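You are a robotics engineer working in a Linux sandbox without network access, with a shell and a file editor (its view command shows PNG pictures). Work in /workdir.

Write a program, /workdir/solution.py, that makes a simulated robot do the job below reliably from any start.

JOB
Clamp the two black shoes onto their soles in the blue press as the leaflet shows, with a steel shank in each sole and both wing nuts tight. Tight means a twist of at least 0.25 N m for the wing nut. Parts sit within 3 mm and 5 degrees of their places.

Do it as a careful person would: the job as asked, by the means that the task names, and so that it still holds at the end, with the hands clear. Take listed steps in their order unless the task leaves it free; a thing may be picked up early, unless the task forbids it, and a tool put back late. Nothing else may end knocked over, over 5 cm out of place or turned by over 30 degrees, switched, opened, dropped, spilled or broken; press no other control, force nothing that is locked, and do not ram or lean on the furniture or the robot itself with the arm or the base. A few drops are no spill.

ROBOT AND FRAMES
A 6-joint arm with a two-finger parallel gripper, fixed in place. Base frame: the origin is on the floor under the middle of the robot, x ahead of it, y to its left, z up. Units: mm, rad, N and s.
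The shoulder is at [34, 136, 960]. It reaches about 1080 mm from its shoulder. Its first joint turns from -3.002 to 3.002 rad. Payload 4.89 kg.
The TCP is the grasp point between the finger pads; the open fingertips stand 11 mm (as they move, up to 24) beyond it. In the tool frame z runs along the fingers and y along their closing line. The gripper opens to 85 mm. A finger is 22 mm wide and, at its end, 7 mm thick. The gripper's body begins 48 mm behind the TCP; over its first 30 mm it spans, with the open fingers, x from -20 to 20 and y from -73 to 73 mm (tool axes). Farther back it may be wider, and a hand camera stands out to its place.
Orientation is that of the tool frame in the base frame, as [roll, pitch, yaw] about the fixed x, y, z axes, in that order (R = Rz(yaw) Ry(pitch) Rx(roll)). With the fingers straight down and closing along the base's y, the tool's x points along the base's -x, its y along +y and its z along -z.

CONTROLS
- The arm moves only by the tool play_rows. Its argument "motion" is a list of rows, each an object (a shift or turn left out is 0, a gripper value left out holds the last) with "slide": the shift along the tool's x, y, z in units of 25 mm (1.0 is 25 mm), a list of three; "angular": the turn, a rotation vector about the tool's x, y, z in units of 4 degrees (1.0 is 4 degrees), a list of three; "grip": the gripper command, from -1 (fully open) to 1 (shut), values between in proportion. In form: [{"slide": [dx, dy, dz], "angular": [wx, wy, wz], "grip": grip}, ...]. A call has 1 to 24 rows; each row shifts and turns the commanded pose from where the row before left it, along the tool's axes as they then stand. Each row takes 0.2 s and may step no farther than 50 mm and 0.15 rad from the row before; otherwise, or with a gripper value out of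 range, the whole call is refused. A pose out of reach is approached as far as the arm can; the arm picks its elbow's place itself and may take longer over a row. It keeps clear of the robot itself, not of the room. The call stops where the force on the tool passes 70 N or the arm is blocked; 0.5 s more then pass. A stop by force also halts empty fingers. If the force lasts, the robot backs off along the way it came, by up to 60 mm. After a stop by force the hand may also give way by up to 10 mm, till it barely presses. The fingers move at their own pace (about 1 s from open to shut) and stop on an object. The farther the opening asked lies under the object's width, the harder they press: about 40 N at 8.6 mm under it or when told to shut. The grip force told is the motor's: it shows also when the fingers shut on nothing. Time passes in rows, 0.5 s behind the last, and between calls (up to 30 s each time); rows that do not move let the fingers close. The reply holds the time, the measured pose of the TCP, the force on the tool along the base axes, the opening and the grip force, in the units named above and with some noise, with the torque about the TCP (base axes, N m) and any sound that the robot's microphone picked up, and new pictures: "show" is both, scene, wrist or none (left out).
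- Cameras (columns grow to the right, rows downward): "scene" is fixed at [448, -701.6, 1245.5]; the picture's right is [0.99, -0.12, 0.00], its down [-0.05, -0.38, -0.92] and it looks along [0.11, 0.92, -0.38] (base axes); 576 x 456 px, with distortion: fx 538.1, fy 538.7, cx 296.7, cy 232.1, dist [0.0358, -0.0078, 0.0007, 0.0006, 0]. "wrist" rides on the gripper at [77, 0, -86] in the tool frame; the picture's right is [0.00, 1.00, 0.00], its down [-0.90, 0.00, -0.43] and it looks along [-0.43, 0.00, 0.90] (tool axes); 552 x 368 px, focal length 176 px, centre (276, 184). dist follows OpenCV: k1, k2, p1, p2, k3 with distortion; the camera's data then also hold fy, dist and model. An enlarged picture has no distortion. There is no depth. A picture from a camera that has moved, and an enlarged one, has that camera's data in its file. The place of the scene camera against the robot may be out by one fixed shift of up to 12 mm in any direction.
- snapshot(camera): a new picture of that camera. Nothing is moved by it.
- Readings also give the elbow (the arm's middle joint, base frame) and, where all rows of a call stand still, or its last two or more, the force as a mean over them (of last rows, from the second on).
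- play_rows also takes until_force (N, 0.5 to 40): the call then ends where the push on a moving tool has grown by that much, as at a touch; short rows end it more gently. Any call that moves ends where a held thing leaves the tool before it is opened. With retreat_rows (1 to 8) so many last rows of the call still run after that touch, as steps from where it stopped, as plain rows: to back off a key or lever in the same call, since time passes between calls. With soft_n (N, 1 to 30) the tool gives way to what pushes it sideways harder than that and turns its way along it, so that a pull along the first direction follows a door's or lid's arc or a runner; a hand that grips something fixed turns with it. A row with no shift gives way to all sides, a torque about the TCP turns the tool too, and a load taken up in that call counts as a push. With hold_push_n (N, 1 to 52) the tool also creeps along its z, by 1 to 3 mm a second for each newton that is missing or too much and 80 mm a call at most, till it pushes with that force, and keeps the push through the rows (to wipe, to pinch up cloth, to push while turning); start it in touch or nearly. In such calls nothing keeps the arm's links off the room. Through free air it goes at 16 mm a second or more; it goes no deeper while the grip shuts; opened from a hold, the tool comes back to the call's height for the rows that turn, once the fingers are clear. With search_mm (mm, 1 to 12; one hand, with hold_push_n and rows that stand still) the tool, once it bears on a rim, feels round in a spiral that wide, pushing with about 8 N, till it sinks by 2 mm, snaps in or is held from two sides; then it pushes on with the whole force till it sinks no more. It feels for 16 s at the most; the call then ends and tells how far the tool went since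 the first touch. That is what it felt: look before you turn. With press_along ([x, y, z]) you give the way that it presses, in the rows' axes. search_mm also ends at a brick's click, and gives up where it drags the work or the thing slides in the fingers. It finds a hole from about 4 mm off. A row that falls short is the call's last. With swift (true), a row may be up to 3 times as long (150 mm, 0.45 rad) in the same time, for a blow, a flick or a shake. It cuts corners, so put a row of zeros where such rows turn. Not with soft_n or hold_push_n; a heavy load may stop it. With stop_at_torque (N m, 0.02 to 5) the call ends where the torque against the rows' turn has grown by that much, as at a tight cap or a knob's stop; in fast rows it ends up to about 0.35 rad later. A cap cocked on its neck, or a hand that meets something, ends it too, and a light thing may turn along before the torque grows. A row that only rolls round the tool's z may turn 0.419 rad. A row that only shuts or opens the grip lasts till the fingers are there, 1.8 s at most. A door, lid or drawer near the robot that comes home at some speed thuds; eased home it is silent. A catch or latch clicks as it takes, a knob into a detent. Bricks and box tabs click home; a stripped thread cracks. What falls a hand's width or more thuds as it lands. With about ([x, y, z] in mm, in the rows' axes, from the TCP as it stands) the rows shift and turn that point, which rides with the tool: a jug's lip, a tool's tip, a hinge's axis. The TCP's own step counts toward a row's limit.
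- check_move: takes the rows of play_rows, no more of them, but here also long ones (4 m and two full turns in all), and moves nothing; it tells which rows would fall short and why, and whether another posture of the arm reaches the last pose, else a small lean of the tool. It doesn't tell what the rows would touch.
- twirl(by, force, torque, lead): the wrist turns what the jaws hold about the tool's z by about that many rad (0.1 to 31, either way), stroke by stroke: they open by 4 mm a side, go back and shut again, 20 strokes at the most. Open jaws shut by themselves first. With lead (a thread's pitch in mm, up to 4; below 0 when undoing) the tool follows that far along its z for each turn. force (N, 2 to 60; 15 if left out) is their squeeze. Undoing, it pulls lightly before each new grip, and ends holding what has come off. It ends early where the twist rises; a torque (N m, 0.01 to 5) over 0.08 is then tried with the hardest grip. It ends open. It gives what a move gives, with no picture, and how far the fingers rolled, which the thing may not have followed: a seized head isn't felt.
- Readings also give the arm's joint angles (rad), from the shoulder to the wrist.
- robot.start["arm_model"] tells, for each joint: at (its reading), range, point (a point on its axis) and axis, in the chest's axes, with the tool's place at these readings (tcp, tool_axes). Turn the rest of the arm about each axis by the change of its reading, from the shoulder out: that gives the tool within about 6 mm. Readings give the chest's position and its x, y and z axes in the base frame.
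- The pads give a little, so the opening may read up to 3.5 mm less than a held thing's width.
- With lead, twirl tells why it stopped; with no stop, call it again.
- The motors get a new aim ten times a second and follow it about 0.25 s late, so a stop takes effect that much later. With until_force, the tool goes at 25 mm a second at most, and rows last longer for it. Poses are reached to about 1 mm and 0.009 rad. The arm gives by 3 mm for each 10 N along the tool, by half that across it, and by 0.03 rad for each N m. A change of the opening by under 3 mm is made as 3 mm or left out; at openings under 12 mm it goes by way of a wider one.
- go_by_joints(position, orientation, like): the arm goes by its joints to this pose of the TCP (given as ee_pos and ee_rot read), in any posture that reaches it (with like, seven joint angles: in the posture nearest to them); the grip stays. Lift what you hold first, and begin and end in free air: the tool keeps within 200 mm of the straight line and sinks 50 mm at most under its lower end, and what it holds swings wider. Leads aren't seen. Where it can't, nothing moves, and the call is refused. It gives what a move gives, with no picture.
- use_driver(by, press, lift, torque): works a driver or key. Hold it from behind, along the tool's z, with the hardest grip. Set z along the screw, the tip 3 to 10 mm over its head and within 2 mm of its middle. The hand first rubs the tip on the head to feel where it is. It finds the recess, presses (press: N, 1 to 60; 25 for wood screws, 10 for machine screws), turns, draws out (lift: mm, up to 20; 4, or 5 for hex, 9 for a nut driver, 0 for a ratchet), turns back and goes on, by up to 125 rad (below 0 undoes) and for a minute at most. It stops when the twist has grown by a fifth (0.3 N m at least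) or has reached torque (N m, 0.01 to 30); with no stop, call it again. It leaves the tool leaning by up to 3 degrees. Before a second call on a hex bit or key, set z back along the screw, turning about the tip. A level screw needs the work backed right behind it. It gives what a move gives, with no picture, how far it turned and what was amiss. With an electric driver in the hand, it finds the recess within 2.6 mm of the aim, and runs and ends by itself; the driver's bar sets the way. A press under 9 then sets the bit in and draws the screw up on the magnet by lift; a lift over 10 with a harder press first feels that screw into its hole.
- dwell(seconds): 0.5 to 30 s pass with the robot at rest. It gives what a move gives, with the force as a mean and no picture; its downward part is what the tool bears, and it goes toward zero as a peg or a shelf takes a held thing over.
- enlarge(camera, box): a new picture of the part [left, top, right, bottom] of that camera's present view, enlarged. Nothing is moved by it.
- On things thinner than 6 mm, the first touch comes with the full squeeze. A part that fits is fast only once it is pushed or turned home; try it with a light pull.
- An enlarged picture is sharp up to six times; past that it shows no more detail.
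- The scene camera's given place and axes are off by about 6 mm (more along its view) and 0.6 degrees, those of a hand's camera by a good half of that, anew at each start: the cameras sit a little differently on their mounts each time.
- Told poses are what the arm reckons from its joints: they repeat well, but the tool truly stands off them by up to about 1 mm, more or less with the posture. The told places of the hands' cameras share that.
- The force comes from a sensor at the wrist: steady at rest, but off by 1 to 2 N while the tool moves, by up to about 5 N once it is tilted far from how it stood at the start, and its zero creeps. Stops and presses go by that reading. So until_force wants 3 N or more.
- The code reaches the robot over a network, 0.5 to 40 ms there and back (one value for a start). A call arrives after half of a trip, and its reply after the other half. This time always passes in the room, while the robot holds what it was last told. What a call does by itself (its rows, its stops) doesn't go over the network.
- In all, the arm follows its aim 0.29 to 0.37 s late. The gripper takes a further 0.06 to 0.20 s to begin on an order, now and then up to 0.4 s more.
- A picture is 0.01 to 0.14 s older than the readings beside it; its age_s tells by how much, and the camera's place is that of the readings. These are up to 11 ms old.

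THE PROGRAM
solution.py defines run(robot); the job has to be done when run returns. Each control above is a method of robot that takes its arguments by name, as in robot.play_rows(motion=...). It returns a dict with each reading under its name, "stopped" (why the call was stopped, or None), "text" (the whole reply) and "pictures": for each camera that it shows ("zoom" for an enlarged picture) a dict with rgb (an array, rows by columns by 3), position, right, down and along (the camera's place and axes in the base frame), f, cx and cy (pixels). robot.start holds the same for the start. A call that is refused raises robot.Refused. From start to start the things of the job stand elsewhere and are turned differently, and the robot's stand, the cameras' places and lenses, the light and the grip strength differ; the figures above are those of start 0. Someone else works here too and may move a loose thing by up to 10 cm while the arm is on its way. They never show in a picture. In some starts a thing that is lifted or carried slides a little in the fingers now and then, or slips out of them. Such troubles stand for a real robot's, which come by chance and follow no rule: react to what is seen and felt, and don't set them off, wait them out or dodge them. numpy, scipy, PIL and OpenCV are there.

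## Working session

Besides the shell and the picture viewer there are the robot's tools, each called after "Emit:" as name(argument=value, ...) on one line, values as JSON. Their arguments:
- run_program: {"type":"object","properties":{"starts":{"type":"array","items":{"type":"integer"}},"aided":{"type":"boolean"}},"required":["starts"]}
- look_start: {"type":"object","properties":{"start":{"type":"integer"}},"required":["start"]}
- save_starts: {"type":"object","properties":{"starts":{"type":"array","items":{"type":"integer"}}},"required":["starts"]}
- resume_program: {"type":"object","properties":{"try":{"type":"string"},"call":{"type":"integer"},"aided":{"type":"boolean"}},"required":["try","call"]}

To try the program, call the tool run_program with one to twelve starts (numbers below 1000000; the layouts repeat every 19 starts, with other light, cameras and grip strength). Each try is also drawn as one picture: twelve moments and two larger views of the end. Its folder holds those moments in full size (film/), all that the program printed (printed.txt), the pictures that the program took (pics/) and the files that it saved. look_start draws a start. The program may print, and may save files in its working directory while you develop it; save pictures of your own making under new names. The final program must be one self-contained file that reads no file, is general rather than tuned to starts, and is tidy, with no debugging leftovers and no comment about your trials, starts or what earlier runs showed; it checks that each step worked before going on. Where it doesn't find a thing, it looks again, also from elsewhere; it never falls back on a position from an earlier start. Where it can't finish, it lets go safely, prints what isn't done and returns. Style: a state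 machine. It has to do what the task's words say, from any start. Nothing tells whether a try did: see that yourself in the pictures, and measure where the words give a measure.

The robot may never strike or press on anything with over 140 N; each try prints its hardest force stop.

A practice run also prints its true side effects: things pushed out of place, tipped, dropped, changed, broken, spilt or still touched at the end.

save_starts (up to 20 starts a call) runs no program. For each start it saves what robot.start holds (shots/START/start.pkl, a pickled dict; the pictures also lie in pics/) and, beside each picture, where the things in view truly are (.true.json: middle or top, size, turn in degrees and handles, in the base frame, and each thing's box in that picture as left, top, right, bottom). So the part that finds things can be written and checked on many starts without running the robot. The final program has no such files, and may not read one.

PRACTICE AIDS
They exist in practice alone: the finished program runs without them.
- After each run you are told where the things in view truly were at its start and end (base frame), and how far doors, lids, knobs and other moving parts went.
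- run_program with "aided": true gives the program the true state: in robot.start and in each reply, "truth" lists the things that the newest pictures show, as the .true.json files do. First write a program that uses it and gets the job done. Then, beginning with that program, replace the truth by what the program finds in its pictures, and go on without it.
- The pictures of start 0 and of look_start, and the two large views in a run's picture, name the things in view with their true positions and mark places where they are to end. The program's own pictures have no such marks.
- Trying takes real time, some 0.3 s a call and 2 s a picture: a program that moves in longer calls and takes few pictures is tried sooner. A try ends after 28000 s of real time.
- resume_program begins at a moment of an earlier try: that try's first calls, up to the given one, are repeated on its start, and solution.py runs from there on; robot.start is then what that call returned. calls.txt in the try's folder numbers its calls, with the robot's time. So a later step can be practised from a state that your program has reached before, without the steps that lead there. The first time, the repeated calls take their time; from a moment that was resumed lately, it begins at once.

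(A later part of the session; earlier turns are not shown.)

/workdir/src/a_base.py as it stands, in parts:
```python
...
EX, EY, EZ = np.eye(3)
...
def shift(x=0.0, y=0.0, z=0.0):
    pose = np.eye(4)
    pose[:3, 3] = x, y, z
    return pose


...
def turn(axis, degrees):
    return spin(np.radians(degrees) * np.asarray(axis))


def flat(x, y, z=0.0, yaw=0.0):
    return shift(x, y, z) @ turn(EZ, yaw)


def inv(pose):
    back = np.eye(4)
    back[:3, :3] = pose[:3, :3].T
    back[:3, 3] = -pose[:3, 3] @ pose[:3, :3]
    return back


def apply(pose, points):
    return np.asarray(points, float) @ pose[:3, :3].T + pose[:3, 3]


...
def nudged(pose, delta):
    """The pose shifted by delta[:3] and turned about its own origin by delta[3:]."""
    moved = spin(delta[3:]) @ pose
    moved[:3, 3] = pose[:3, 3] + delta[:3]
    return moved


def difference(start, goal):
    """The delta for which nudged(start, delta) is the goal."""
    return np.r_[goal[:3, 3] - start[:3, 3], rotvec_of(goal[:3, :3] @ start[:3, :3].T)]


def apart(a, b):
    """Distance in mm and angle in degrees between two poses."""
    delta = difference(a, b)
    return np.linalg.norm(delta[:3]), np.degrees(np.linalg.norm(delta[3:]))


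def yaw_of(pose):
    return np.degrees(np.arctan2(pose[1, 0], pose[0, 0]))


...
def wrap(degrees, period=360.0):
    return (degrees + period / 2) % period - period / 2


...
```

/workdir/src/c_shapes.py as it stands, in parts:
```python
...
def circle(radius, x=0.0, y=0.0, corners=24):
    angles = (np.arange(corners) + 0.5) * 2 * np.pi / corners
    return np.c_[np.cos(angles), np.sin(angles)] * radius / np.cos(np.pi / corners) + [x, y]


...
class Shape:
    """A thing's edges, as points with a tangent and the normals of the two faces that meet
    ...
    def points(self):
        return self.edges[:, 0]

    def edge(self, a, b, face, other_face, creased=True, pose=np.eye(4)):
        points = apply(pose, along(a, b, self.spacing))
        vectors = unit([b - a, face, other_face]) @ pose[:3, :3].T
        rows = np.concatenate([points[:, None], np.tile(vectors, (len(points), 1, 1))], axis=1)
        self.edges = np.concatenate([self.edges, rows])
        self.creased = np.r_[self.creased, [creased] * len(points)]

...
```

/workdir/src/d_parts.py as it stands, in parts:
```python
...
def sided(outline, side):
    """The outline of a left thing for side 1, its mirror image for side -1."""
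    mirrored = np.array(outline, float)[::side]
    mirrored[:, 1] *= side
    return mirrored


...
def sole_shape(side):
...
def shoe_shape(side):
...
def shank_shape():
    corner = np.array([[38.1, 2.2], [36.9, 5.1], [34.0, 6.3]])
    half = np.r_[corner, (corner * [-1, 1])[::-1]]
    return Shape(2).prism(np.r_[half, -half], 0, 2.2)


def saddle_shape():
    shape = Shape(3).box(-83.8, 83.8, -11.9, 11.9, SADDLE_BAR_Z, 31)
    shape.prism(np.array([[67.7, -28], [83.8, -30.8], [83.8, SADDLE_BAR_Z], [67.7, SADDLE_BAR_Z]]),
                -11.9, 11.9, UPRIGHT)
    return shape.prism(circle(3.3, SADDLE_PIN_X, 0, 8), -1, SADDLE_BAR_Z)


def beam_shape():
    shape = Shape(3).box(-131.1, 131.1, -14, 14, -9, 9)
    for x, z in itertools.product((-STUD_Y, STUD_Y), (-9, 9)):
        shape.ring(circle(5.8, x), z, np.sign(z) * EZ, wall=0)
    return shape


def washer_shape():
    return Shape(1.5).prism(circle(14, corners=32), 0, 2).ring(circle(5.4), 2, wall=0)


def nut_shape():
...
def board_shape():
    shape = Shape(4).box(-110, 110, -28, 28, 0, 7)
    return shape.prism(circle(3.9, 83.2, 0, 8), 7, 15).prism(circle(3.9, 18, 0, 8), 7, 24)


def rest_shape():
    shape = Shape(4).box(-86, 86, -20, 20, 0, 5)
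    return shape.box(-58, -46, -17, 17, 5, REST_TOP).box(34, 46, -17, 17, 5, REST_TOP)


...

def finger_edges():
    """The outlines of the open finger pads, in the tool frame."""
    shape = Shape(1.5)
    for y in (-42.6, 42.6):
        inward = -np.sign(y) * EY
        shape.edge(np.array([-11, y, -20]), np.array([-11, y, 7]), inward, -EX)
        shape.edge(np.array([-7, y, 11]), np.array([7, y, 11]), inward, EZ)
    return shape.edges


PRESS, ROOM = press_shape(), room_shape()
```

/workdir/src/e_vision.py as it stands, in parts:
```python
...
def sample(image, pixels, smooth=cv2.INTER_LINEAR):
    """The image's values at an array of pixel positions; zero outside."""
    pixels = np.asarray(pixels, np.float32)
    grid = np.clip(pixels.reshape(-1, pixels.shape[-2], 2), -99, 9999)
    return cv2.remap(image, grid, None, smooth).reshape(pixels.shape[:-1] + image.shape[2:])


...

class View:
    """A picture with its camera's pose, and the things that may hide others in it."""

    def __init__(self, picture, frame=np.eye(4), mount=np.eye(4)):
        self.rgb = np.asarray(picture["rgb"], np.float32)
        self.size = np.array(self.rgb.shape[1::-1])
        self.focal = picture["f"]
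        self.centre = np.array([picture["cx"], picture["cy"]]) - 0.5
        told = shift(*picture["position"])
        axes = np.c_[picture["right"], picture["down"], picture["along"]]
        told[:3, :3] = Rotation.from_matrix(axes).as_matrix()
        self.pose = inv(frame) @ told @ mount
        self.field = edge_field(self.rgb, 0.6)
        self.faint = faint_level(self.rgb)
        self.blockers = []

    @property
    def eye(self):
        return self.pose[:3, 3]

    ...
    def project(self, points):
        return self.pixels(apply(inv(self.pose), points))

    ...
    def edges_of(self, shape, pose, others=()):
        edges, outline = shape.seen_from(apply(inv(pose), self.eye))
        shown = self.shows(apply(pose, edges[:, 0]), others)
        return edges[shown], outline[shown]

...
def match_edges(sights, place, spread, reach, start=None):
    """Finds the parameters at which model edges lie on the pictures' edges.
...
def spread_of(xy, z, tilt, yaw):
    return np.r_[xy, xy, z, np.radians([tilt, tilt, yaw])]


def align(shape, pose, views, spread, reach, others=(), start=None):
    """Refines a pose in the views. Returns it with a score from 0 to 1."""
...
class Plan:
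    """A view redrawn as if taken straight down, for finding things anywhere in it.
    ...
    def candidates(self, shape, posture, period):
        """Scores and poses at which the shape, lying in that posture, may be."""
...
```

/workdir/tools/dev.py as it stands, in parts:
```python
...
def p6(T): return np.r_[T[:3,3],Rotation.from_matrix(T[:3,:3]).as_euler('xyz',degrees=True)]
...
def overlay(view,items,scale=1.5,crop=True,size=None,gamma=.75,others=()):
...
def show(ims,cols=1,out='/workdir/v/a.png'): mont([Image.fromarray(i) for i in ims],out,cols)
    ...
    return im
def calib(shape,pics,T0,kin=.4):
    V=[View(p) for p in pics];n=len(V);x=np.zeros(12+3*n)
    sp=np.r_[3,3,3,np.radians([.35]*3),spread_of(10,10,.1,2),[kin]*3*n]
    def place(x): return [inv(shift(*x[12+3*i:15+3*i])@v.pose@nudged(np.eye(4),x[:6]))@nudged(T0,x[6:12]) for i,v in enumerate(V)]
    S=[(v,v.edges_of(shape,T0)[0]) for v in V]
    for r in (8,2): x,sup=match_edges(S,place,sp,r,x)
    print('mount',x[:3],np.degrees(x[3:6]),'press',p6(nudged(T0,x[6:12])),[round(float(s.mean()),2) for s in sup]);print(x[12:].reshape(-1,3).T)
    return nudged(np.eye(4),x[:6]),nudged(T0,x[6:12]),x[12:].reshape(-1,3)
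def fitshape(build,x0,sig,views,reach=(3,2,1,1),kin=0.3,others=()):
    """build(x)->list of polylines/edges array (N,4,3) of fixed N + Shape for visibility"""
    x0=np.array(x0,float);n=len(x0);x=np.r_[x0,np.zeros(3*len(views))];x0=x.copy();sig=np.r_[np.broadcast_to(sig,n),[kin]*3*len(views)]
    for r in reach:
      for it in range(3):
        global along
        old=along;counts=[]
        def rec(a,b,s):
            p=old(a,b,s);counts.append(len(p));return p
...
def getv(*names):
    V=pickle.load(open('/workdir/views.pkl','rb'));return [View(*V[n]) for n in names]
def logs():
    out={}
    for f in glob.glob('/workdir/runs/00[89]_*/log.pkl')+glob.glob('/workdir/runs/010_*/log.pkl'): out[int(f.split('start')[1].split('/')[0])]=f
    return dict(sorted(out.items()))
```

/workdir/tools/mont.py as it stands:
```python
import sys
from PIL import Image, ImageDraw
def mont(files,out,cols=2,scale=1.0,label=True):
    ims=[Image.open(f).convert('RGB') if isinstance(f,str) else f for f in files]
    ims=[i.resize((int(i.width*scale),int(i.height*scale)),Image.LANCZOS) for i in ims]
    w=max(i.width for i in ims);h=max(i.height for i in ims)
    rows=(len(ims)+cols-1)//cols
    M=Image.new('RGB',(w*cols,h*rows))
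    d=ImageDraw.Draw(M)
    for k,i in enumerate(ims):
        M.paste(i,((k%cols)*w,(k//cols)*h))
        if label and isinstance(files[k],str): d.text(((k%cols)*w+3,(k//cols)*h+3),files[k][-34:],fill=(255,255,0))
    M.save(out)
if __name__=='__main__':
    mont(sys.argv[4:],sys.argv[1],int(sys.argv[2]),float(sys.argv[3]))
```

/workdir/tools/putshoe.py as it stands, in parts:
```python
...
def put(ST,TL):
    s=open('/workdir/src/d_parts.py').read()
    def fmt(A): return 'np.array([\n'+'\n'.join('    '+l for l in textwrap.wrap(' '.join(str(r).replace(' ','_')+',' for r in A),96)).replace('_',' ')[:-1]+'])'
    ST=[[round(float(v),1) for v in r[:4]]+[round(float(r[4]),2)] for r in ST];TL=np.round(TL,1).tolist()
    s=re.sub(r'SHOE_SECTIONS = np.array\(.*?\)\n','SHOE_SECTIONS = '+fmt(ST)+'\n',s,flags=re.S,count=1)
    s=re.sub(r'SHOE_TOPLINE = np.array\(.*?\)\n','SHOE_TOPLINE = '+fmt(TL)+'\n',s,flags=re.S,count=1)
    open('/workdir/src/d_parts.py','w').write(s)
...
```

```bash
cd /workdir && cat > /tmp/c2.py <<'E'
exec(open('/workdir/tools/dev.py').read())
M=shift(76.7,0,-86.9);M[:3,:3]=Rotation.from_euler('xyz',[-25.47,0,90],degrees=True).as_matrix()
for s,f in list(logs().items())[:5]:
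    L=pickle.load(open(f,'rb'))
    print(s);print(np.array([difference(l['tool']@M,View(l['pic']).pose)*[1,1,1,57,57,57] for l in L]).T)
E
python3 /tmp/c2.py
```

```text
0
[[ 0.87  1.    1.26  1.02  1.04  1.39  1.01  0.96  1.11  1.26]
 [-0.26 -0.27 -0.17 -0.19 -0.11 -0.37 -0.43 -0.18 -0.23 -0.08]
 [ 0.55  0.55  0.3   0.15  0.15  0.25  0.18  0.18  0.08  0.28]
 [ 0.04  0.04  0.06  0.13  0.05  0.06  0.07  0.06  0.04  0.05]
 [-0.01  0.03  0.01  0.03  0.01 -0.03  0.03  0.02  0.05  0.03]
 [-0.15 -0.15 -0.07 -0.12 -0.1  -0.04 -0.08 -0.12 -0.1  -0.13]]
1
[[-0.28 -0.34 -0.34 -0.42 -0.67 -0.07 -0.28 -0.33 -0.77 -0.47]
 [-0.6  -0.69 -0.93 -0.85 -0.6  -0.66 -0.92 -0.64 -0.9  -0.9 ]
 [ 0.05 -0.2  -0.25  0.05  0.05  0.   -0.12  0.13 -0.37  0.03]
 [ 0.05  0.14  0.05  0.12  0.06  0.07  0.08  0.04  0.04  0.03]
 [ 0.06  0.06  0.05  0.06 -0.03  0.02  0.03  0.02 -0.02  0.01]
 [-0.05 -0.02 -0.07 -0.02 -0.01  0.02 -0.01 -0.02 -0.03 -0.01]]
2
[[ 0.18  0.34  0.43  0.34  0.22  0.12  0.34  0.34  0.12 -0.04]
 [-0.32 -0.38 -1.   -0.98 -0.75 -0.55 -0.43 -0.97 -0.85 -0.8 ]
 [-0.03  0.   -0.2  -0.1  -0.1   0.1   0.15 -0.1  -0.3  -0.1 ]
 [-0.05 -0.06 -0.03  0.02 -0.03 -0.04 -0.13 -0.05 -0.07 -0.07]
 [-0.01  0.07  0.03  0.07  0.02  0.02  0.01 -0.   -0.03 -0.01]
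 [ 0.03  0.    0.01  0.01  0.12  0.11  0.07  0.09  0.07  0.03]]
3
[[ 0.63  0.95  0.97  0.92  0.6   0.61  0.43  0.52  0.67  0.47]
 [-0.64 -1.02 -0.89 -0.86 -1.07 -0.94 -0.96 -1.05 -0.7  -0.7 ]
 [ 0.2  -0.07  0.13  0.42  0.15  0.3   0.3   0.1  -0.1   0.3 ]
 [ 0.02  0.07  0.09  0.01  0.05  0.03  0.09  0.04 -0.02 -0.01]
 [-0.04 -0.06 -0.01 -0.07 -0.12 -0.12 -0.02 -0.04 -0.08 -0.08]
 [-0.01  0.06 -0.01  0.06 -0.03 -0.01 -0.03 -0.02 -0.03 -0.01]]
4
[[-0.39 -0.3  -0.26 -0.37 -0.51 -0.8  -0.4  -0.58 -0.41 -0.51]
 [-0.75 -0.83 -1.25 -1.18 -0.89 -1.14 -0.84 -1.01 -1.17 -0.77]
 [ 0.3   0.    0.05  0.02  0.37  0.49  0.09  0.25  0.25  0.15]
 [-0.17 -0.08 -0.07 -0.05 -0.12 -0.07 -0.11 -0.06 -0.11 -0.13]
 [ 0.01  0.1   0.09  0.08  0.1  -0.01 -0.02  0.12  0.09  0.13]
 [-0.01  0.02 -0.04  0.04  0.02  0.01 -0.01  0.1   0.09  0.08]]
```

```bash
cd /workdir && python3 - <<'E'
s=open('src/e_vision.py').read()
s=s.replace('''class View:
    """A picture with its camera's pose, and the things that may hide others in it."""

    def __init__(self, picture, frame=np.eye(4), mount=np.eye(4)):
''','''def told_pose(picture):
    pose = shift(*picture["position"])
    axes = np.c_[picture["right"], picture["down"], picture["along"]]
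    pose[:3, :3] = Rotation.from_matrix(axes).as_matrix()
    return pose


class View:
    """A picture with its camera's pose, and the things that may hide others in it."""

    def __init__(self, picture, pose, blockers=()):
''').replace('''        told = shift(*picture["position"])
        axes = np.c_[picture["right"], picture["down"], picture["along"]]
        told[:3, :3] = Rotation.from_matrix(axes).as_matrix()
        self.pose = inv(frame) @ told @ mount
''','''        self.pose, self.blockers = pose, blockers
''').replace("        self.blockers = []\n","")
open('src/e_vision.py','w').write(s)
s=open('tools/dev.py').read()
s=s.replace("return [View(*V[n]) for n in names]","return [View(V[n][0],inv(V[n][1])@told_pose(V[n][0])@V[n][2]) for n in names]")
i=s.index('def calib');j=s.index('def fitshape')
s=s[:i]+s[j:]
open('tools/dev.py','w').write(s)
E
cat > /tmp/c.py <<'E'
exec(open('/workdir/tools/dev.py').read())
M=shift(76.7,0,-86.9);M[:3,:3]=Rotation.from_euler('xyz',[-25.47,0,90],degrees=True).as_matrix()
def calib(L,T0,kin=.3):
    V=[View(l['pic'],l['tool']@M) for l in L];n=len(V);x=np.zeros(12+3*n)
    T0,sc=align(PRESS,T0,V[1:2],spread_of(20,3,.1,2),20)
    T0[2,3]=740
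    sp=np.r_[3,3,3,np.radians([.35]*3),spread_of(10,.01,.1,2),[kin]*3*n]
    def place(x): return [inv(shift(*x[12+3*i:15+3*i])@l['tool']@nudged(M,x[:6]))@nudged(T0,x[6:12]) for i,l in enumerate(L)]
    S=[(v,v.edges_of(PRESS,T0)[0]) for v in V]
    for r in (10,2): x,sup=match_edges(S,place,sp,r,x)
    print('mount',x[:3],np.degrees(x[3:6]),'press',p6(nudged(T0,x[6:12])),round(float(min(s.mean() for s in sup)),2),np.abs(x[12:]).max().round(2),end=' ')
    return nudged(M,x[:6]),nudged(T0,x[6:12])
def build(p):
    s=Shape(1)
    hw,tip,out,dx,dy,inn=p
    for k in (-1,1):
        inward=-k*EY;o=np.array([dx,dy,0])
        s.edge(o+[-hw,k*inn,-12],o+[-hw,k*inn,8],inward,-EX)
        s.edge(o+[-8,k*inn,tip],o+[8,k*inn,tip],inward,EZ)
        s.edge(o+[hw,k*44,tip],o+[hw,k*48,tip],EX,EZ)
        s.edge(o+[hw,k*out,-20],o+[hw,k*out,9],EX,-inward)
    return s
R=[];res={}
for s,f in logs().items():
    L=pickle.load(open(f,'rb'))
    print(s,end=' ')
    m,T=res[s]=calib(L[:4],L[0]['frame'])
    V=[View(l['pic'],m.copy()) for l in L[:4]]
    p=fitshape(build,[11,11.5,50,0,0,42.6],[1,1,1,1,1,1],V,reach=(2,1,.5),kin=1e-3);R.append(p)
print(np.array(R),np.mean(R,0),np.std(R,0))
show([overlay(v,[(build(p),np.eye(4))],4) for v in V])
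E
python3 /tmp/c.py | cut -c1-150
```

```text
0 mount [ 2.89  0.86 -0.4 ] [-0.23  0.02  0.01] press [477.49 318.32 740.    -0.05  -0.07  45.27] 0.85 0.15 rms px 0.3373581985584352 w 0.861446436376
1 mount [ 6.43 -1.65 -4.94] [0.2  0.31 0.12] press [548.48 389.64 740.    -0.04  -0.11  44.99] 0.87 0.56 rms px 0.2797980034957751 w 0.889227846319374
2 mount [ 2.09 -2.24 -1.26] [ 0.12 -0.15  0.04] press [407.12 388.67 740.    -0.08  -0.01  45.3 ] 0.86 0.35 rms px 0.3842518731078443 w 0.812976613537
3 mount [ 2.65 -1.5  -1.17] [ 0.26 -0.21  0.01] press [407.12 318.23 740.     0.03   0.03  44.62] 0.83 0.26 rms px 0.3707498216530056 w 0.842290992511
4 mount [ 0.6  -0.18 -4.86] [ 0.09 -0.28 -0.01] press [407.44 317.65 740.    -0.13  -0.02  45.36] 0.85 0.27 rms px 0.32970850195580365 w 0.88156048436
5 mount [ 0.93 -0.73  3.68] [-0.1  -0.11  0.06] press [477.8  530.75 740.    -0.06  -0.17  45.02] 0.85 0.25 rms px 0.3162824930781512 w 0.811021841770
6 mount [ 0.5   0.41 -2.38] [-0.31 -0.05 -0.03] press [335.63 388.82 740.    -0.03  -0.01  45.09] 0.82 0.16 rms px 0.3053326637965701 w 0.866456186535
7 mount [ 0.77  0.7  -3.94] [ 0.26 -0.07 -0.07] press [548.26 459.84 740.    -0.02  -0.02  44.8 ] 0.85 0.36 rms px 0.30672467280523036 w 0.85822751320
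8 mount [0.87 1.16 2.14] [ 0.21 -0.33 -0.03] press [513.25 353.87 740.     0.06  -0.07  44.9 ] 0.88 0.15 rms px 0.3362624359396914 w 0.815011940431340
9 mount [-3.19 -1.44  2.02] [-0.09 -0.14 -0.01] press [562.67  87.34 740.    -0.02  -0.     0.1 ] 0.81 0.46 rms px 0.33802039480917545 w 0.87397422825
10 mount [ 1.06  0.33 -5.95] [-0.07 -0.07 -0.01] press [477.65 459.75 740.    -0.04  -0.04  45.27] 0.83 0.21 rms px 0.32368530874514 w 0.8698194353602
11 mount [-2.95 -2.82  3.21] [ 0.15 -0.16  0.05] press [477.37 389.05 740.    -0.06  -0.    44.79] 0.86 0.27 rms px 0.32253623916317836 w 0.8855119864
12 mount [-0.83  1.64  0.38] [-0.09 -0.01 -0.04] press [548.34 389.29 740.    -0.04  -0.05  45.22] 0.84 0.15 rms px 0.3135809397810536 w 0.87013919963
13 mount [ 7.56 -2.23  0.1 ] [0.01 0.21 0.02] press [513.52 424.4  740.    -0.09  -0.11  45.32] 0.83 0.19 rms px 0.42158990876762376 w 0.8421673024668
14 mount [-0.2   4.57  4.44] [-0.3 -0.1 -0.1] press [406.62 459.79 740.    -0.04  -0.01  44.9 ] 0.86 0.18 rms px 0.3911177233399785 w 0.86353144305543
15 mount [ 2.64  3.04 -1.55] [ 0.25  0.2  -0.02] press [512.89 424.24 740.     0.01  -0.11  45.05] 0.88 0.25 rms px 0.2966981052137384 w 0.86674067881
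16 mount [ 0.68 -0.11  4.02] [ 0.13  0.01 -0.01] press [442.   353.1  740.    -0.03  -0.02  45.13] 0.88 0.21 rms px 0.3257277607888642 w 0.88491239133
17 mount [-1.45 -0.15  0.38] [0.3  0.08 0.04] press [371.67 424.49 740.    -0.03  -0.07  45.17] 0.86 0.27 rms px 0.31526110594588813 w 0.8562521103091
18 mount [-1.91 -0.49 -0.48] [ 0.41 -0.19 -0.02] press [514.26 354.51 740.     0.01  -0.05  45.16] 0.87 0.23 rms px 0.3113527253544281 w 0.85318524338
[[ 9.83 10.25 50.98 -0.97  0.24 42.73]
 [ 9.7  10.54 50.79 -0.87  0.04 42.56]
 [11.36 11.66 49.23  0.06  0.16 43.1 ]
 [ 9.69 10.79 50.78 -0.58 -0.24 42.53]
 [ 9.98 10.78 50.65 -0.63 -0.21 42.64]
 [11.32 11.32 49.4  -0.25  0.22 43.13]
 [ 9.8  10.77 50.89 -0.49  0.21 42.64]
 [11.12 11.66 49.43  0.06 -0.25 42.95]
 [12.18 12.03 48.34  0.17 -0.07 43.25]
 [ 9.78 10.71 50.96 -0.5  -0.01 42.63]
 [10.01 10.94 50.7  -0.35 -0.04 42.72]
 [ 9.83 10.52 51.01 -0.65  0.24 42.68]
 [ 9.76 10.67 50.88 -0.66  0.1  42.53]
 [ 9.8  11.09 50.61 -0.29  0.2  42.51]
 [ 9.74 10.33 51.04 -0.85  0.09 42.66]
 [ 9.76 10.5  51.08 -0.63 -0.22 42.71]
 [ 9.71 10.79 50.94 -0.41 -0.08 42.59]
 [11.04 11.57 49.54 -0.01  0.13 42.94]
 [10.51 10.78 50.01 -0.92 -0.3  42.75]] [10.26 10.93 50.38 -0.46  0.01 42.75] [0.74 0.48 0.78 0.34 0.18 0.21]
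```

```bash
cd /workdir && python3 - <<'E'
s=open('/tmp/c.py').read()
i=s.index('def build');j=s.index('R=[]')
s=s[:i]+'''def build(p):
    s=Shape(.7)
    far,tip,near,dy=p;inn=42.62
    for k in (-1,1):
        inward=-k*EY;o=np.array([0,dy,0])
        s.edge(o+[-far,k*inn,-12],o+[-far,k*inn,8],inward,-EX)
        s.edge(o+[-8,k*inn,tip],o+[7,k*inn,tip],inward,EZ)
        s.edge(o+[near,k*44,tip],o+[near,k*48.5,tip],EX,EZ)
    return s
'''+s[j:].replace('[11,11.5,50,0,0,42.6],[1,1,1,1,1,1]','[10.5,11,10,0],[2,2,2,2]')
open('/tmp/c.py','w').write(s)
E
python3 /tmp/c.py | tail -19
```

```text
[[10.53 10.03  8.9   0.23]
 [10.68 10.71  8.68  0.01]
 [10.27 10.5   9.03  0.11]
 [10.45 11.02  8.86 -0.22]
 [10.56 10.76  9.07 -0.22]
 [10.42 10.2   8.84  0.2 ]
 [10.26 10.73  9.29  0.21]
 [10.34 10.87  9.08 -0.2 ]
 [10.69 10.6   8.74 -0.06]
 [10.25 10.71  9.23 -0.04]
 [10.14 10.71  9.76 -0.06]
 [10.33 10.41  9.23  0.19]
 [10.6  10.9   8.86  0.08]
 [10.21 11.37  9.23  0.11]
 [10.48 10.3   8.81  0.2 ]
 [10.16 10.34  9.17 -0.14]
 [10.17 10.87  9.22 -0.1 ]
 [10.38 10.85  9.08  0.1 ]
 [11.15 10.49  8.26 -0.28]] [10.43 10.65  9.02  0.  ] [0.24 0.31 0.3  0.16]
```

```bash
cd /workdir && python3 - <<'E'
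s=open('src/d_parts.py').read()
i=s.index('def finger_edges');j=s.index('PRESS, ROOM')
s=s[:i]+'''def finger_edges():
    """The outlines of the open finger pads as the hand's camera sees them, in the tool frame."""
    shape = Shape(1)
    for side in (1, -1):
        for a, b in (([-10.4, 42.6, -12], [-10.4, 42.6, 8]), ([-8, 42.6, 10.65], [7, 42.6, 10.65]),
                     ([9, 44, 10.65], [9, 48.5, 10.65])):
            shape.edge(*sided([a, b], side), EZ, EZ)
    return shape.edges


'''+s[j:]
open('src/d_parts.py','w').write(s)
E
cat >> src/e_vision.py <<'E'


def find_press(view, low, high):
    """The press's pose on a bench top near the level 0, and its score."""
    hits = sorted(Plan(view, low, high, 4).candidates(PRESS, np.eye(4), 360), key=lambda hit: -hit[0])
    fits = [align(PRESS, pose, [view], spread_of(10, 10, 0.01, 4), 10) for _, pose in hits[:5]]
    return max(fits, key=lambda fit: fit[1], default=(None, 0.0))


def calibrate(pictures, tools, mount, press):
    """Fits the camera's pose on the tool and the press's pose to pictures of the press and
    the open fingers, taken at these tool poses. Returns both and the worst picture's score."""
    count = len(pictures)
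    views = [View(picture, tool @ mount) for picture, tool in zip(pictures, tools)]
    sights = [(view, view.edges_of(PRESS, press)[0]) for view in views]
    sights += [(view, finger_edges()) for view in views]
    spread = np.r_[spread_of(4, 4, 0.4, 0.4), spread_of(10, 10, 0, 2), [0.3] * 3 * count]

    def place(values):
        camera = nudged(mount, values[:6])
        slack = values[12:].reshape(count, 3)
        return [inv(shift(*off) @ tool @ camera) @ nudged(press, values[6:12])
                for off, tool in zip(slack, tools)] + [inv(camera)] * count

    values = None
    for used, reach in ((count, 16), (count, 4), (2 * count, 5), (2 * count, 1)):
        values, support = match_edges(sights[:used], place, spread, reach, values)
    return nudged(mount, values[:6]), nudged(press, values[6:12]), min(np.mean(s) for s in support)
E
cat > /tmp/c3.py <<'E'
exec(open('/workdir/tools/dev.py').read())
res={}
for s,f in logs().items():
    L=pickle.load(open(f,'rb'));t=time.time()
    M=inv(L[0]['tool'])@told_pose(L[0]['pic']);F=L[0]['frame']
    tools=[inv(F)@l['tool'] for l in L]
    T,sc=find_press(View(L[1]['pic'],tools[1]@M),(-200,-200),(200,200))
    m,T,sc2=calibrate([l['pic'] for l in L[:4]],tools[:4],M,T)
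    print(s,round(sc,2),round(sc2,2),p6(m),p6(F@T),round(time.time()-t,1))
    F=F@flat(*T[:3,3],yaw_of(T))
    truth={}
    for l in L:
        for t in l['truth'] or []:
            if 'size' in t: truth[t['name'],tuple(t['centre'])]=(t['name'],apply(inv(F),t['centre']),wrap(t['yaw']-yaw_of(F)),t['tilt'])
    res[s]=dict(frame=F,mount=m,views=[(l['pic'],inv(F)@l['tool']@m) for l in L],truth=list(truth.values()))
pickle.dump(res,open('/workdir/survey.pkl','wb'))
E
python3 /tmp/c3.py
```

```text
0 0.86 0.62 [ 79.55   0.87 -86.62 -25.43   0.27  90.2 ] [477.46 318.24 739.26  -0.    -0.    45.08] 1.0
1 0.84 0.69 [ 83.22  -1.87 -91.81 -25.13  -0.18  90.01] [548.33 389.52 739.89   0.    -0.    45.11] 0.9
2 0.85 0.68 [ 78.71  -2.16 -87.95 -25.61  -0.09  90.2 ] [407.12 388.71 739.76  -0.     0.    45.14] 0.9
3 0.8 0.64 [ 79.39  -1.67 -88.37 -25.7   -0.29  89.74] [407.13 318.26 740.34   0.     0.    44.89] 0.9
4 0.85 0.85 [ 77.31   0.63 -91.87 -25.75  -0.1   90.35] [407.36 317.69 740.08  -0.     0.    45.02] 0.9
5 0.84 0.54 [ 77.47  -0.8  -82.76 -25.51   0.14  90.2 ] [477.65 530.59 739.43  -0.    -0.    44.87] 0.9
6 0.8 0.74 [ 76.96   0.29 -89.39 -25.49   0.34  90.05] [335.69 388.83 740.07  -0.    -0.    45.  ] 0.9
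7 0.86 0.82 [ 77.38   0.53 -91.02 -25.53  -0.28  89.68] [548.22 459.89 740.16   0.     0.    45.05] 1.0
8 0.85 0.63 [ 77.7    1.3  -84.65 -25.79  -0.24  89.98] [513.17 353.76 739.88   0.     0.    44.89] 0.9
9 0.82 0.74 [ 73.31  -1.36 -84.93 -25.59   0.09  90.02] [562.71  87.36 740.05  -0.     0.     0.07] 0.9
10 0.82 0.83 [ 77.33   0.85 -92.98 -25.49   0.06  90.27] [477.68 459.8  740.03  -0.     0.    45.  ] 0.9
11 0.83 0.71 [ 73.61  -3.39 -83.45 -25.63  -0.11  89.84] [477.41 389.09 739.76   0.     0.    45.  ] 0.9
12 0.82 0.7 [ 75.9    1.9  -86.72 -25.47   0.1   90.2 ] [548.3  389.23 740.18  -0.    -0.    44.98] 0.9
13 0.8 0.54 [ 83.84  -1.89 -87.58 -25.18   0.02  90.37] [513.47 424.31 740.69  -0.    -0.    44.98] 0.8
14 0.84 0.6 [ 76.58   4.09 -82.05 -25.58   0.34  89.75] [406.59 459.73 739.63  -0.    -0.    45.05] 0.8
15 0.85 0.65 [ 78.93   3.38 -88.18 -25.19  -0.28  90.06] [512.83 424.21 739.59   0.    -0.    44.97] 0.8
16 0.87 0.58 [ 77.15   0.08 -83.08 -25.44  -0.14  90.04] [442.01 353.15 740.19   0.    -0.    45.08] 0.9
17 0.84 0.7 [ 75.08  -0.03 -86.73 -25.36  -0.28  90.2 ] [371.63 424.43 740.14   0.    -0.    45.01] 0.8
18 0.85 0.78 [ 75.47  -0.17 -87.06 -25.71  -0.45  89.96] [514.04 354.38 739.72   0.     0.    45.19] 1.1
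```

```bash
cd /workdir && cat > /tmp/d1.py <<'E'
exec(open('/workdir/tools/dev.py').read())
D=pickle.load(open('/workdir/survey.pkl','rb'))
def line(a,b): return np.linspace(a,b,15)
def up(z,*turns):
    T=shift(0,0,z)
    for ax,d in turns: T=T@turn(ax,d)
    return T
K={'left gum':(sole_shape(1),[up(0)],360,3,line([-100,14,5],[100,14,5])),'right gum':(sole_shape(-1),[up(0)],360,3,line([-100,-14,5],[100,-14,5])),
'left black':(shoe_shape(1),[up(0)],360,3,line([55,-15,25],[90,10,22])),'right black':(shoe_shape(-1),[up(0)],360,3,line([55,-15,25],[90,10,22])),
'press saddle':(saddle_shape(),[up(12,(EX,90)),up(12,(EX,-90)),up(37),up(18,(EY,-10.7))],360,2,line([-75,0,23],[75,0,23])),
'press beam':(beam_shape(),[up(9)],180,3,line([-100,0,0],[100,0,0])),'steel':(shank_shape(),[up(0),up(18)],180,2,line([-33,-3,1],[33,3,1])),
'press washer':(washer_shape(),[up(0),up(18)],0,2,np.c_[circle(10),np.ones(24)]),'wing':(nut_shape(),[up(3)],180,1.3,np.c_[circle(8),np.ones(24)*10]),
'board':(board_shape(),[up(0)],360,3,line([-100,22,5],[100,22,5])),'rest':(rest_shape(),[up(0)],360,3,line([-80,0,3],[80,0,3]))}
for s in map(int,sys.argv[1:]):
    d=D[s];V=[View(*v) for v in d['views'][4:]];t=time.time()
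    P={c:[Plan(v,(-170,max(-600,v.eye[1]-200)),(335,min(565,v.eye[1]+200)),c) for v in V] for c in (1.3,2,3)}
    print('START',s,round(time.time()-t,1))
    for name,(S,post,per,cell,skin) in K.items():
        t=time.time()
        hits=sorted([(sc,T,i) for i,p in enumerate(P[cell]) for q in post for sc,T in p.candidates(S,q,per)],key=lambda h:-h[0]);t1=time.time()-t
        kept=[]
        for sc,T,i in hits:
            if all(apart(T,k[1])[0]>8 or apart(T,k[1])[1]>15 for k in kept): kept.append((sc,T))
            if len(kept)==14: break
        out=[]
        for r,(sc,T) in enumerate(kept):
            vs=sorted(V,key=lambda v:np.linalg.norm(v.eye-T[:3,3]))[:2]
            T,s2=align(S,T,vs,spread_of(6,10,6 if name in('press saddle','wing') else .5,4 if name!='wing' else 10),6)
            c=apply(T,(S.points.min(0)+S.points.max(0))/2)
            tr=[x for x in d['truth'] if name in x[0]]
            e=min([(c-x[1],wrap(yaw_of(T)-x[2],per or 1)) for x in tr],key=lambda e:np.linalg.norm(e[0]),default=(np.ones(3)*99,0))
            col=np.median(sample(vs[0].rgb,vs[0].project(apply(T,skin))),axis=0)
            out.append((s2,sc,r,np.linalg.norm(e[0])<6 and abs(e[1])<10,e,c,col))
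        out.sort(key=lambda o:-o[0]);good=[]
        for o in out:
            if o[3] and all(np.linalg.norm(o[5]-g[5])>15 for g in good): good.append(o)
        bad=[o for o in out if not o[3]][:1]
        print(f'  {name:13s}{t1:.1f}/{time.time()-t:.1f}s',*[f'[{g[0]:.2f} c{g[1]:.2f} r{g[2]} {np.round(g[4][0],1)} {g[4][1]:.0f} {g[6].astype(int)}]' for g in good],'| false',*[f'{g[0]:.2f} c{g[1]:.2f} {g[5].astype(int)} {g[6].astype(int)}' for g in bad])
E
python3 /tmp/d1.py 0 3 > /tmp/o1 & python3 /tmp/d1.py 7 12 >/tmp/o2; wait; cat /tmp/o1 /tmp/o2 | sed 's/  */ /g'
```

```text
START 0 2.1
 left gum 1.0/1.5s [0.81 c0.72 r0 [-0.7 -0.1 -0. ] -0 [122 85 44]] | false 0.69 c0.59 [ 0 48 17] [178 179 173]
 right gum 1.2/1.5s [0.85 c0.70 r0 [-0.3 0.2 -0.2] -0 [244 187 116]] | false 0.67 c0.60 [ 0 -49 17] [195 195 193]
 left black 2.3/2.8s [0.84 c0.63 r0 [0.8 0.1 1.3] 0 [32 33 33]] | false 0.61 c0.44 [ 60 252 43] [117 82 44]
 right black 1.4/1.8s [0.84 c0.47 r2 [0.8 0.8 1.4] 0 [ 88 92 100]] | false 0.61 c0.54 [125 375 39] [33 34 34]
 press saddle 5.3/5.6s [0.83 c0.58 r2 [-0.2 0.8 -0.6] -0 [100 76 48]] | false 0.70 c0.58 [-23 151 46] [67 54 41]
 press beam 0.4/0.7s [0.94 c0.83 r0 [ 0.1 -0.2 -0.9] -0 [127 50 47]] | false 0.81 c0.65 [-49 179 8] [133 51 48]
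 steel 0.5/0.8s [0.95 c0.76 r2 [0.4 0.1 1.1] 0 [138 139 140]] [0.94 c0.81 r1 [-0.1 -0.1 0.4] -0 [168 171 177]] | false 0.72 c0.65 [ 33 261 3] [108 75 39]
 press washer 0.1/0.3s [0.96 c0.84 r0 [-0.5 0.3 0.8] -0 [135 136 137]] [0.86 c0.74 r4 [-0.2 0.4 1.3] 0 [209 214 225]] | false 0.60 c0.46 [ 65 -248 9] [180 139 67]
 wing 0.7/0.9s [0.79 c0.58 r0 [-0.5 0.8 -0.6] 1 [129 100 36]] [0.76 c0.48 r1 [-0.5 -0.4 -0.2] -0 [185 151 63]] | false 0.54 c0.41 [ 176 -181 22] [95 47 41]
 board 0.7/1.0s [0.82 c0.72 r0 [-0.4 -0.5 -0.9] -0 [152 161 177]] [0.76 c0.68 r2 [-1.3 -1.1 -2. ] 0 [58 60 64]] | false 0.66 c0.56 [-101 337 3] [65 69 73]
 rest 0.5/0.9s [0.81 c0.69 r0 [-0.2 -0.4 0.9] 0 [104 92 66]] [0.76 c0.57 r2 [ 0. -0.3 0.8] 0 [254 253 229]] | false 0.72 c0.65 [ 20 448 27] [103 92 66]
START 3 1.3
 left gum 0.8/1.2s [0.74 c0.50 r5 [-0.4 -0.1 0.4] -1 [133 88 48]] | false 0.68 c0.58 [ 0 49 16] [134 129 122]
 right gum 1.0/1.4s [0.76 c0.72 r0 [ 1.1 -0. 0.8] -0 [140 95 49]] | false 0.67 c0.57 [ 0 -49 16] [145 139 133]
 left black 2.2/2.8s [0.77 c0.67 r0 [2.1 0.4 1.9] 0 [38 37 38]] | false 0.55 c0.42 [ 75 257 42] [129 87 48]
 right black 1.8/2.2s [0.77 c0.63 r0 [1.6 0. 2.6] -0 [47 46 50]] | false 0.58 c0.42 [ 62 -253 44] [138 93 48]
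 press saddle 5.7/6.0s [0.78 c0.62 r0 [-0.1 0.4 1.7] 0 [192 147 99]] | false 0.65 c0.57 [ 54 -481 21] [191 145 97]
 press beam 0.4/0.7s [0.88 c0.82 r0 [ 0.3 -0.8 -1. ] -0 [107 44 42]] | false 0.74 c0.61 [-49 175 6] [109 43 42]
 steel 0.6/0.8s [0.91 c0.83 r1 [ 0.5 -0. 2. ] 0 [146 144 149]] [0.91 c0.78 r2 [0.7 0.8 1.5] -0 [136 133 136]] | false 0.64 c0.64 [-29 148 -2] [53 43 35]
 press washer 0.1/0.3s [0.93 c0.79 r3 [ 0.6 -0.6 1.4] -0 [195 194 202]] [0.91 c0.82 r0 [0.3 0.2 0.7] -0 [146 143 146]] | false 0.56 c0.49 [ 73 259 13] [97 66 28]
 wing 0.7/0.9s [0.76 c0.45 r1 [ 0.5 0.1 -0.2] -0 [244 212 108]] [0.69 c0.47 r0 [ 0.8 -0.4 -0.7] -1 [156 120 52]] | false 0.48 c0.34 [ 193 -118 13] [171 165 165]
 board 0.7/1.0s [0.75 c0.64 r2 [-0.5 -0.4 -1.4] 0 [52 52 55]] [0.75 c0.67 r0 [-0.2 -0.4 -0.8] 0 [62 65 70]] | false 0.62 c0.58 [-107 -289 0] [ 92 91 100]
 rest 0.5/0.8s [0.80 c0.71 r0 [0.2 0.4 1.3] 0 [104 91 69]] [0.74 c0.58 r2 [ 0.7 -0.6 1. ] -0 [153 120 88]] | false 0.70 c0.62 [ 19 448 26] [104 89 68]
START 7 1.4
 left gum 0.7/1.1s [0.85 c0.76 r0 [-1.1 -0.3 3.9] 0 [131 85 42]] | false 0.68 c0.59 [ 0 49 17] [138 129 118]
 right gum 0.7/1.0s [0.83 c0.72 r0 [ 0.7 0.6 -0.8] -0 [161 106 54]] | false 0.67 c0.58 [ 0 -49 17] [165 153 142]
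 left black 1.5/1.9s [0.79 c0.53 r1 [ 1.1 0.3 -0.6] 1 [38 36 36]] | false 0.57 c0.49 [ 82 -374 39] [52 49 50]
 right black 2.3/2.8s [0.86 c0.65 r0 [0.5 0.3 2.6] -1 [54 51 54]] | false 0.62 c0.44 [ 70 -258 43] [159 103 53]
 press saddle 5.7/6.0s [0.81 c0.63 r0 [-0.2 -0.2 0.1] 1 [180 130 84]] [0.80 c0.53 r13 [ 0.1 1.2 -4.5] -0 [118 84 53]] | false 0.68 c0.58 [ 122 -515 13] [181 130 85]
 press beam 0.4/0.7s [0.91 c0.85 r0 [ 0.2 -0. 2. ] 0 [107 42 38]] | false 0.77 c0.68 [-26 175 11] [107 42 39]
 steel 0.5/0.7s [0.96 c0.75 r3 [ 0.4 -0.4 1.9] 0 [173 164 167]] [0.85 c0.79 r2 [-0.8 -0.4 -1.7] 0 [131 123 122]] | false 0.69 c0.67 [ 38 -268 38] [144 93 48]
 press washer 0.1/0.3s [0.96 c0.83 r2 [-0.3 0.2 1.8] -0 [167 159 160]] [0.90 c0.82 r3 [-0.8 -0. -2.3] -0 [138 130 129]] | false 0.62 c0.83 [-108 -387 5] [166 159 159]
 wing 0.7/0.9s [0.80 c0.52 r1 [ 1. -0.1 -1.7] -0 [174 131 55]] | false 0.81 c0.56 [ 53 535 4] [130 95 37]
 board 0.6/0.9s [0.75 c0.69 r0 [-1.2 0.4 -1.1] 0 [71 69 72]] [0.74 c0.63 r2 [-1.5 -0.8 -1.9] 0 [49 48 49]] | false 0.63 c0.58 [ 13 133 28] [48 37 28]
 rest 0.5/0.8s [0.79 c0.69 r0 [-0.8 -0.2 1.8] -0 [168 140 102]] [0.76 c0.59 r3 [-0.4 0. -1.4] -0 [87 71 53]] | false 0.69 c0.60 [ 19 -448 27] [168 139 100]
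START 12 1.3
 left gum 0.6/1.0s [0.78 c0.72 r0 [ 0.3 -0.1 -0.4] -0 [99 71 37]] | false 0.67 c0.57 [ 0 48 16] [114 117 110]
 right gum 0.7/1.0s [0.81 c0.74 r0 [-0. 0. 0.9] -0 [123 89 46]] | false 0.67 c0.58 [ 0 -49 16] [122 125 118]
 left black 1.7/2.3s [0.83 c0.61 r0 [ 1.3 -0.3 2.9] 0 [30 31 32]] | false 0.58 c0.52 [ 117 -371 38] [38 41 42]
 right black 2.4/2.9s [0.86 c0.61 r0 [ 1.1 -0.4 2.3] -1 [40 42 44]] | false 0.62 c0.42 [ 60 -254 45] [102 73 36]
 press saddle 6.4/6.7s [0.85 c0.59 r4 [ 0.3 -3.4 -0.9] 0 [145 123 91]] | false 0.85 c0.54 [ 30 -487 35] [145 124 92]
 press beam 0.4/0.8s [0.91 c0.82 r0 [ 0.3 0.2 -0.8] -0 [90 39 36]] | false 0.75 c0.61 [-49 175 7] [91 38 35]
 steel 0.6/0.8s [0.96 c0.71 r4 [ 0.6 -0.6 1.8] 0 [114 118 117]] [0.93 c0.80 r0 [ 0.3 -0.6 1.8] -0 [122 127 128]] | false 0.69 c0.67 [ 27 -471 5] [89 82 63]
 press washer 0.1/0.3s [0.96 c0.83 r0 [0.2 0.2 2. ] 0 [108 113 112]] [0.96 c0.83 r1 [ 0.1 -0.3 1. ] -0 [149 156 162]] | false 0.58 c0.82 [-112 304 3] [108 113 112]
 wing 0.7/1.0s [0.79 c0.53 r0 [ 0.5 -0.3 -0.5] -1 [109 88 32]] [0.76 c0.44 r1 [-0.5 -0.5 2. ] -0 [126 102 41]] | false 0.53 c0.38 [ 196 -149 1] [91 52 44]
 board 0.7/1.0s [0.74 c0.68 r0 [-0.9 -1.3 -2.7] 1 [41 45 47]] [0.73 c0.66 r1 [-1.3 -1.1 -1.5] -0 [53 58 63]] | false 0.63 c0.62 [ 15 133 24] [38 32 27]
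 rest 0.5/0.8s | false 0.52 c0.55 [ 58 453 30] [97 76 50]
```

```bash
cd /workdir && cat > /tmp/d2.py <<'E'
exec(open('/tmp/d1.py').read().split('for s in map')[0])
def tint(rgb):
    l=np.log(rgb+6);return np.stack([l[...,0]-l[...,1],l[...,1]-l[...,2]],-1)
R={}
for s,d in D.items():
    V=[View(*v) for v in d['views']]
    wb=np.median(tint(sample(V[1].rgb,V[1].project(np.r_[line([-90,50,22],[30,50,22]),line([-90,-50,22],[30,-50,22])]))),0)
    R.setdefault('wb',[]).append(np.r_[wb,0])
    V=V[4:]
    def add(n,T,skin):
        for v in sorted(V,key=lambda v:np.linalg.norm(v.eye-T[:3,3]))[:2]:
            c=sample(v.rgb,v.project(apply(T,skin)));R.setdefault(n,[]).append(np.r_[np.median(tint(c),0)-wb,np.median(c.max(1))])
    for y in (-450,-300,300,450): add('bench',shift(230,y,0),line([0,-50,0],[30,50,0]))
    add('pad',shift(0,0,22),line([-100,0,0],[0,0,0]))
    for name,c,yaw,tilt in d['truth']:
        for k,(S,post,per,cell,skin) in K.items():
            if k in name:
                mid=(S.points.min(0)+S.points.max(0))/2
                Ts=[flat(*c,yaw)@turn(EX,t)@shift(*-mid) for t in ((tilt,-tilt) if tilt>45 else (0,))]
                vs=sorted(V,key=lambda v:np.linalg.norm(v.eye-c))[:2]
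                T=max([align(S,T,vs,spread_of(1,1,3,1),2) for T in Ts],key=lambda f:f[1])[0]
                add(k.split()[-1],T,skin)
                if 'black' in k: add('last',T,line([-50,0,70],[0,0,60]))
for k,v in R.items():
    v=np.array(v);ok=v[:,2]<235
    print(f'{k:8s}',len(v),(~ok).sum(),'med',np.median(v[ok],0),'sd',v[ok].std(0),'min',v[ok].min(0),'max',v[ok].max(0),v[~ok][:3].round(2).tolist())
E
python3 /tmp/d2.py | sed 's/  */ /g'
```

```text
wb 19 0 med [0.04 0.06 0. ] sd [0.03 0.03 0. ] min [-0.02 0.01 0. ] max [0.08 0.12 0. ] []
bench 152 0 med [-0.04 -0.06 0. ] sd [0.03 0.03 0. ] min [-0.08 -0.12 0. ] max [ 0.02 -0.01 0. ] []
pad 38 0 med [-0.05 -0.05 75.55] sd [ 0.01 0.01 18.46] min [-0.06 -0.06 56.38] max [ -0.04 -0.04 139. ] []
gum 76 4 med [ 0.33 0.55 132.35] sd [ 0.02 0.04 29.03] min [ 0.23 0.33 86.16] max [ 0.35 0.59 230.04] [[0.25999999046325684, 0.41999998688697815, 244.8000030517578], [0.019999999552965164, 0.33000001311302185, 255.0], [-0.07000000029802322, 0.2199999988079071, 255.0]]
black 76 0 med [-0.02 -0.08 43.3 ] sd [ 0.01 0.03 19.19] min [-0.05 -0.14 0. ] max [ 0.02 -0.02 115.3 ] []
last 76 5 med [ 0.1 0.23 145.68] sd [ 0.01 0.02 25.99] min [ 0.08 0.18 106.27] max [ 0.13 0.29 227.19] [[0.029999999329447746, 0.15000000596046448, 250.0399932861328], [0.009999999776482582, 0.14000000059604645, 254.64999389648438], [-0.07000000029802322, 0.05000000074505806, 255.0]]
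saddle 76 6 med [ 0.25 0.33 137.21] sd [ 0.02 0.04 34.84] min [ 0.15 0.13 76.55] max [ 0.28 0.43 223.06] [[0.0, -0.019999999552965164, 254.77999877929688], [-0.019999999552965164, 0.17000000178813934, 254.6199951171875], [0.05000000074505806, 0.1899999976158142, 242.77999877929688]]
steel 76 2 med [ -0.02 -0.07 150. ] sd [ 0.01 0.02 29.53] min [ -0.04 -0.1 105.25] max [ 0.01 -0.02 226.64] [[-0.029999999329447746, -0.07000000029802322, 242.19000244140625], [-0.029999999329447746, -0.07999999821186066, 240.77999877929688]]
washer 76 1 med [ -0.02 -0.08 150.8 ] sd [ 0.01 0.02 32.1 ] min [-0.03 -0.1 98.54] max [ 0.01 -0.03 233.48] [[-0.019999999552965164, -0.07999999821186066, 241.67999267578125]]
beam 38 0 med [ 0.81 0.01 113.84] sd [ 0.04 0.01 21.01] min [ 0.73 -0.01 83.22] max [ 0.92 0.06 178. ] []
wing 76 4 med [ 0.22 0.8 135.24] sd [ 0.02 0.04 32.79] min [ 0.1 0.62 81.27] max [ 0.25 0.88 229.45] [[-0.009999999776482582, 0.09000000357627869, 253.77999877929688], [0.20000000298023224, 0.7699999809265137, 237.42999267578125], [0.10000000149011612, 0.6100000143051147, 244.14999389648438]]
board 76 0 med [-0.05 -0.1 60.85] sd [ 0.01 0.01 30.28] min [-0.08 -0.14 35.1 ] max [ -0.03 -0.06 192.24] []
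rest 76 7 med [ 0.11 0.22 110.81] sd [ 0.05 0.04 30.43] min [ 0.08 0.2 59. ] max [ 0.25 0.34 215.7 ] [[0.0, 0.07000000029802322, 254.5399932861328], [0.0, 0.03999999910593033, 254.19000244140625], [-0.07000000029802322, -0.10000000149011612, 254.97000122070312]]
```

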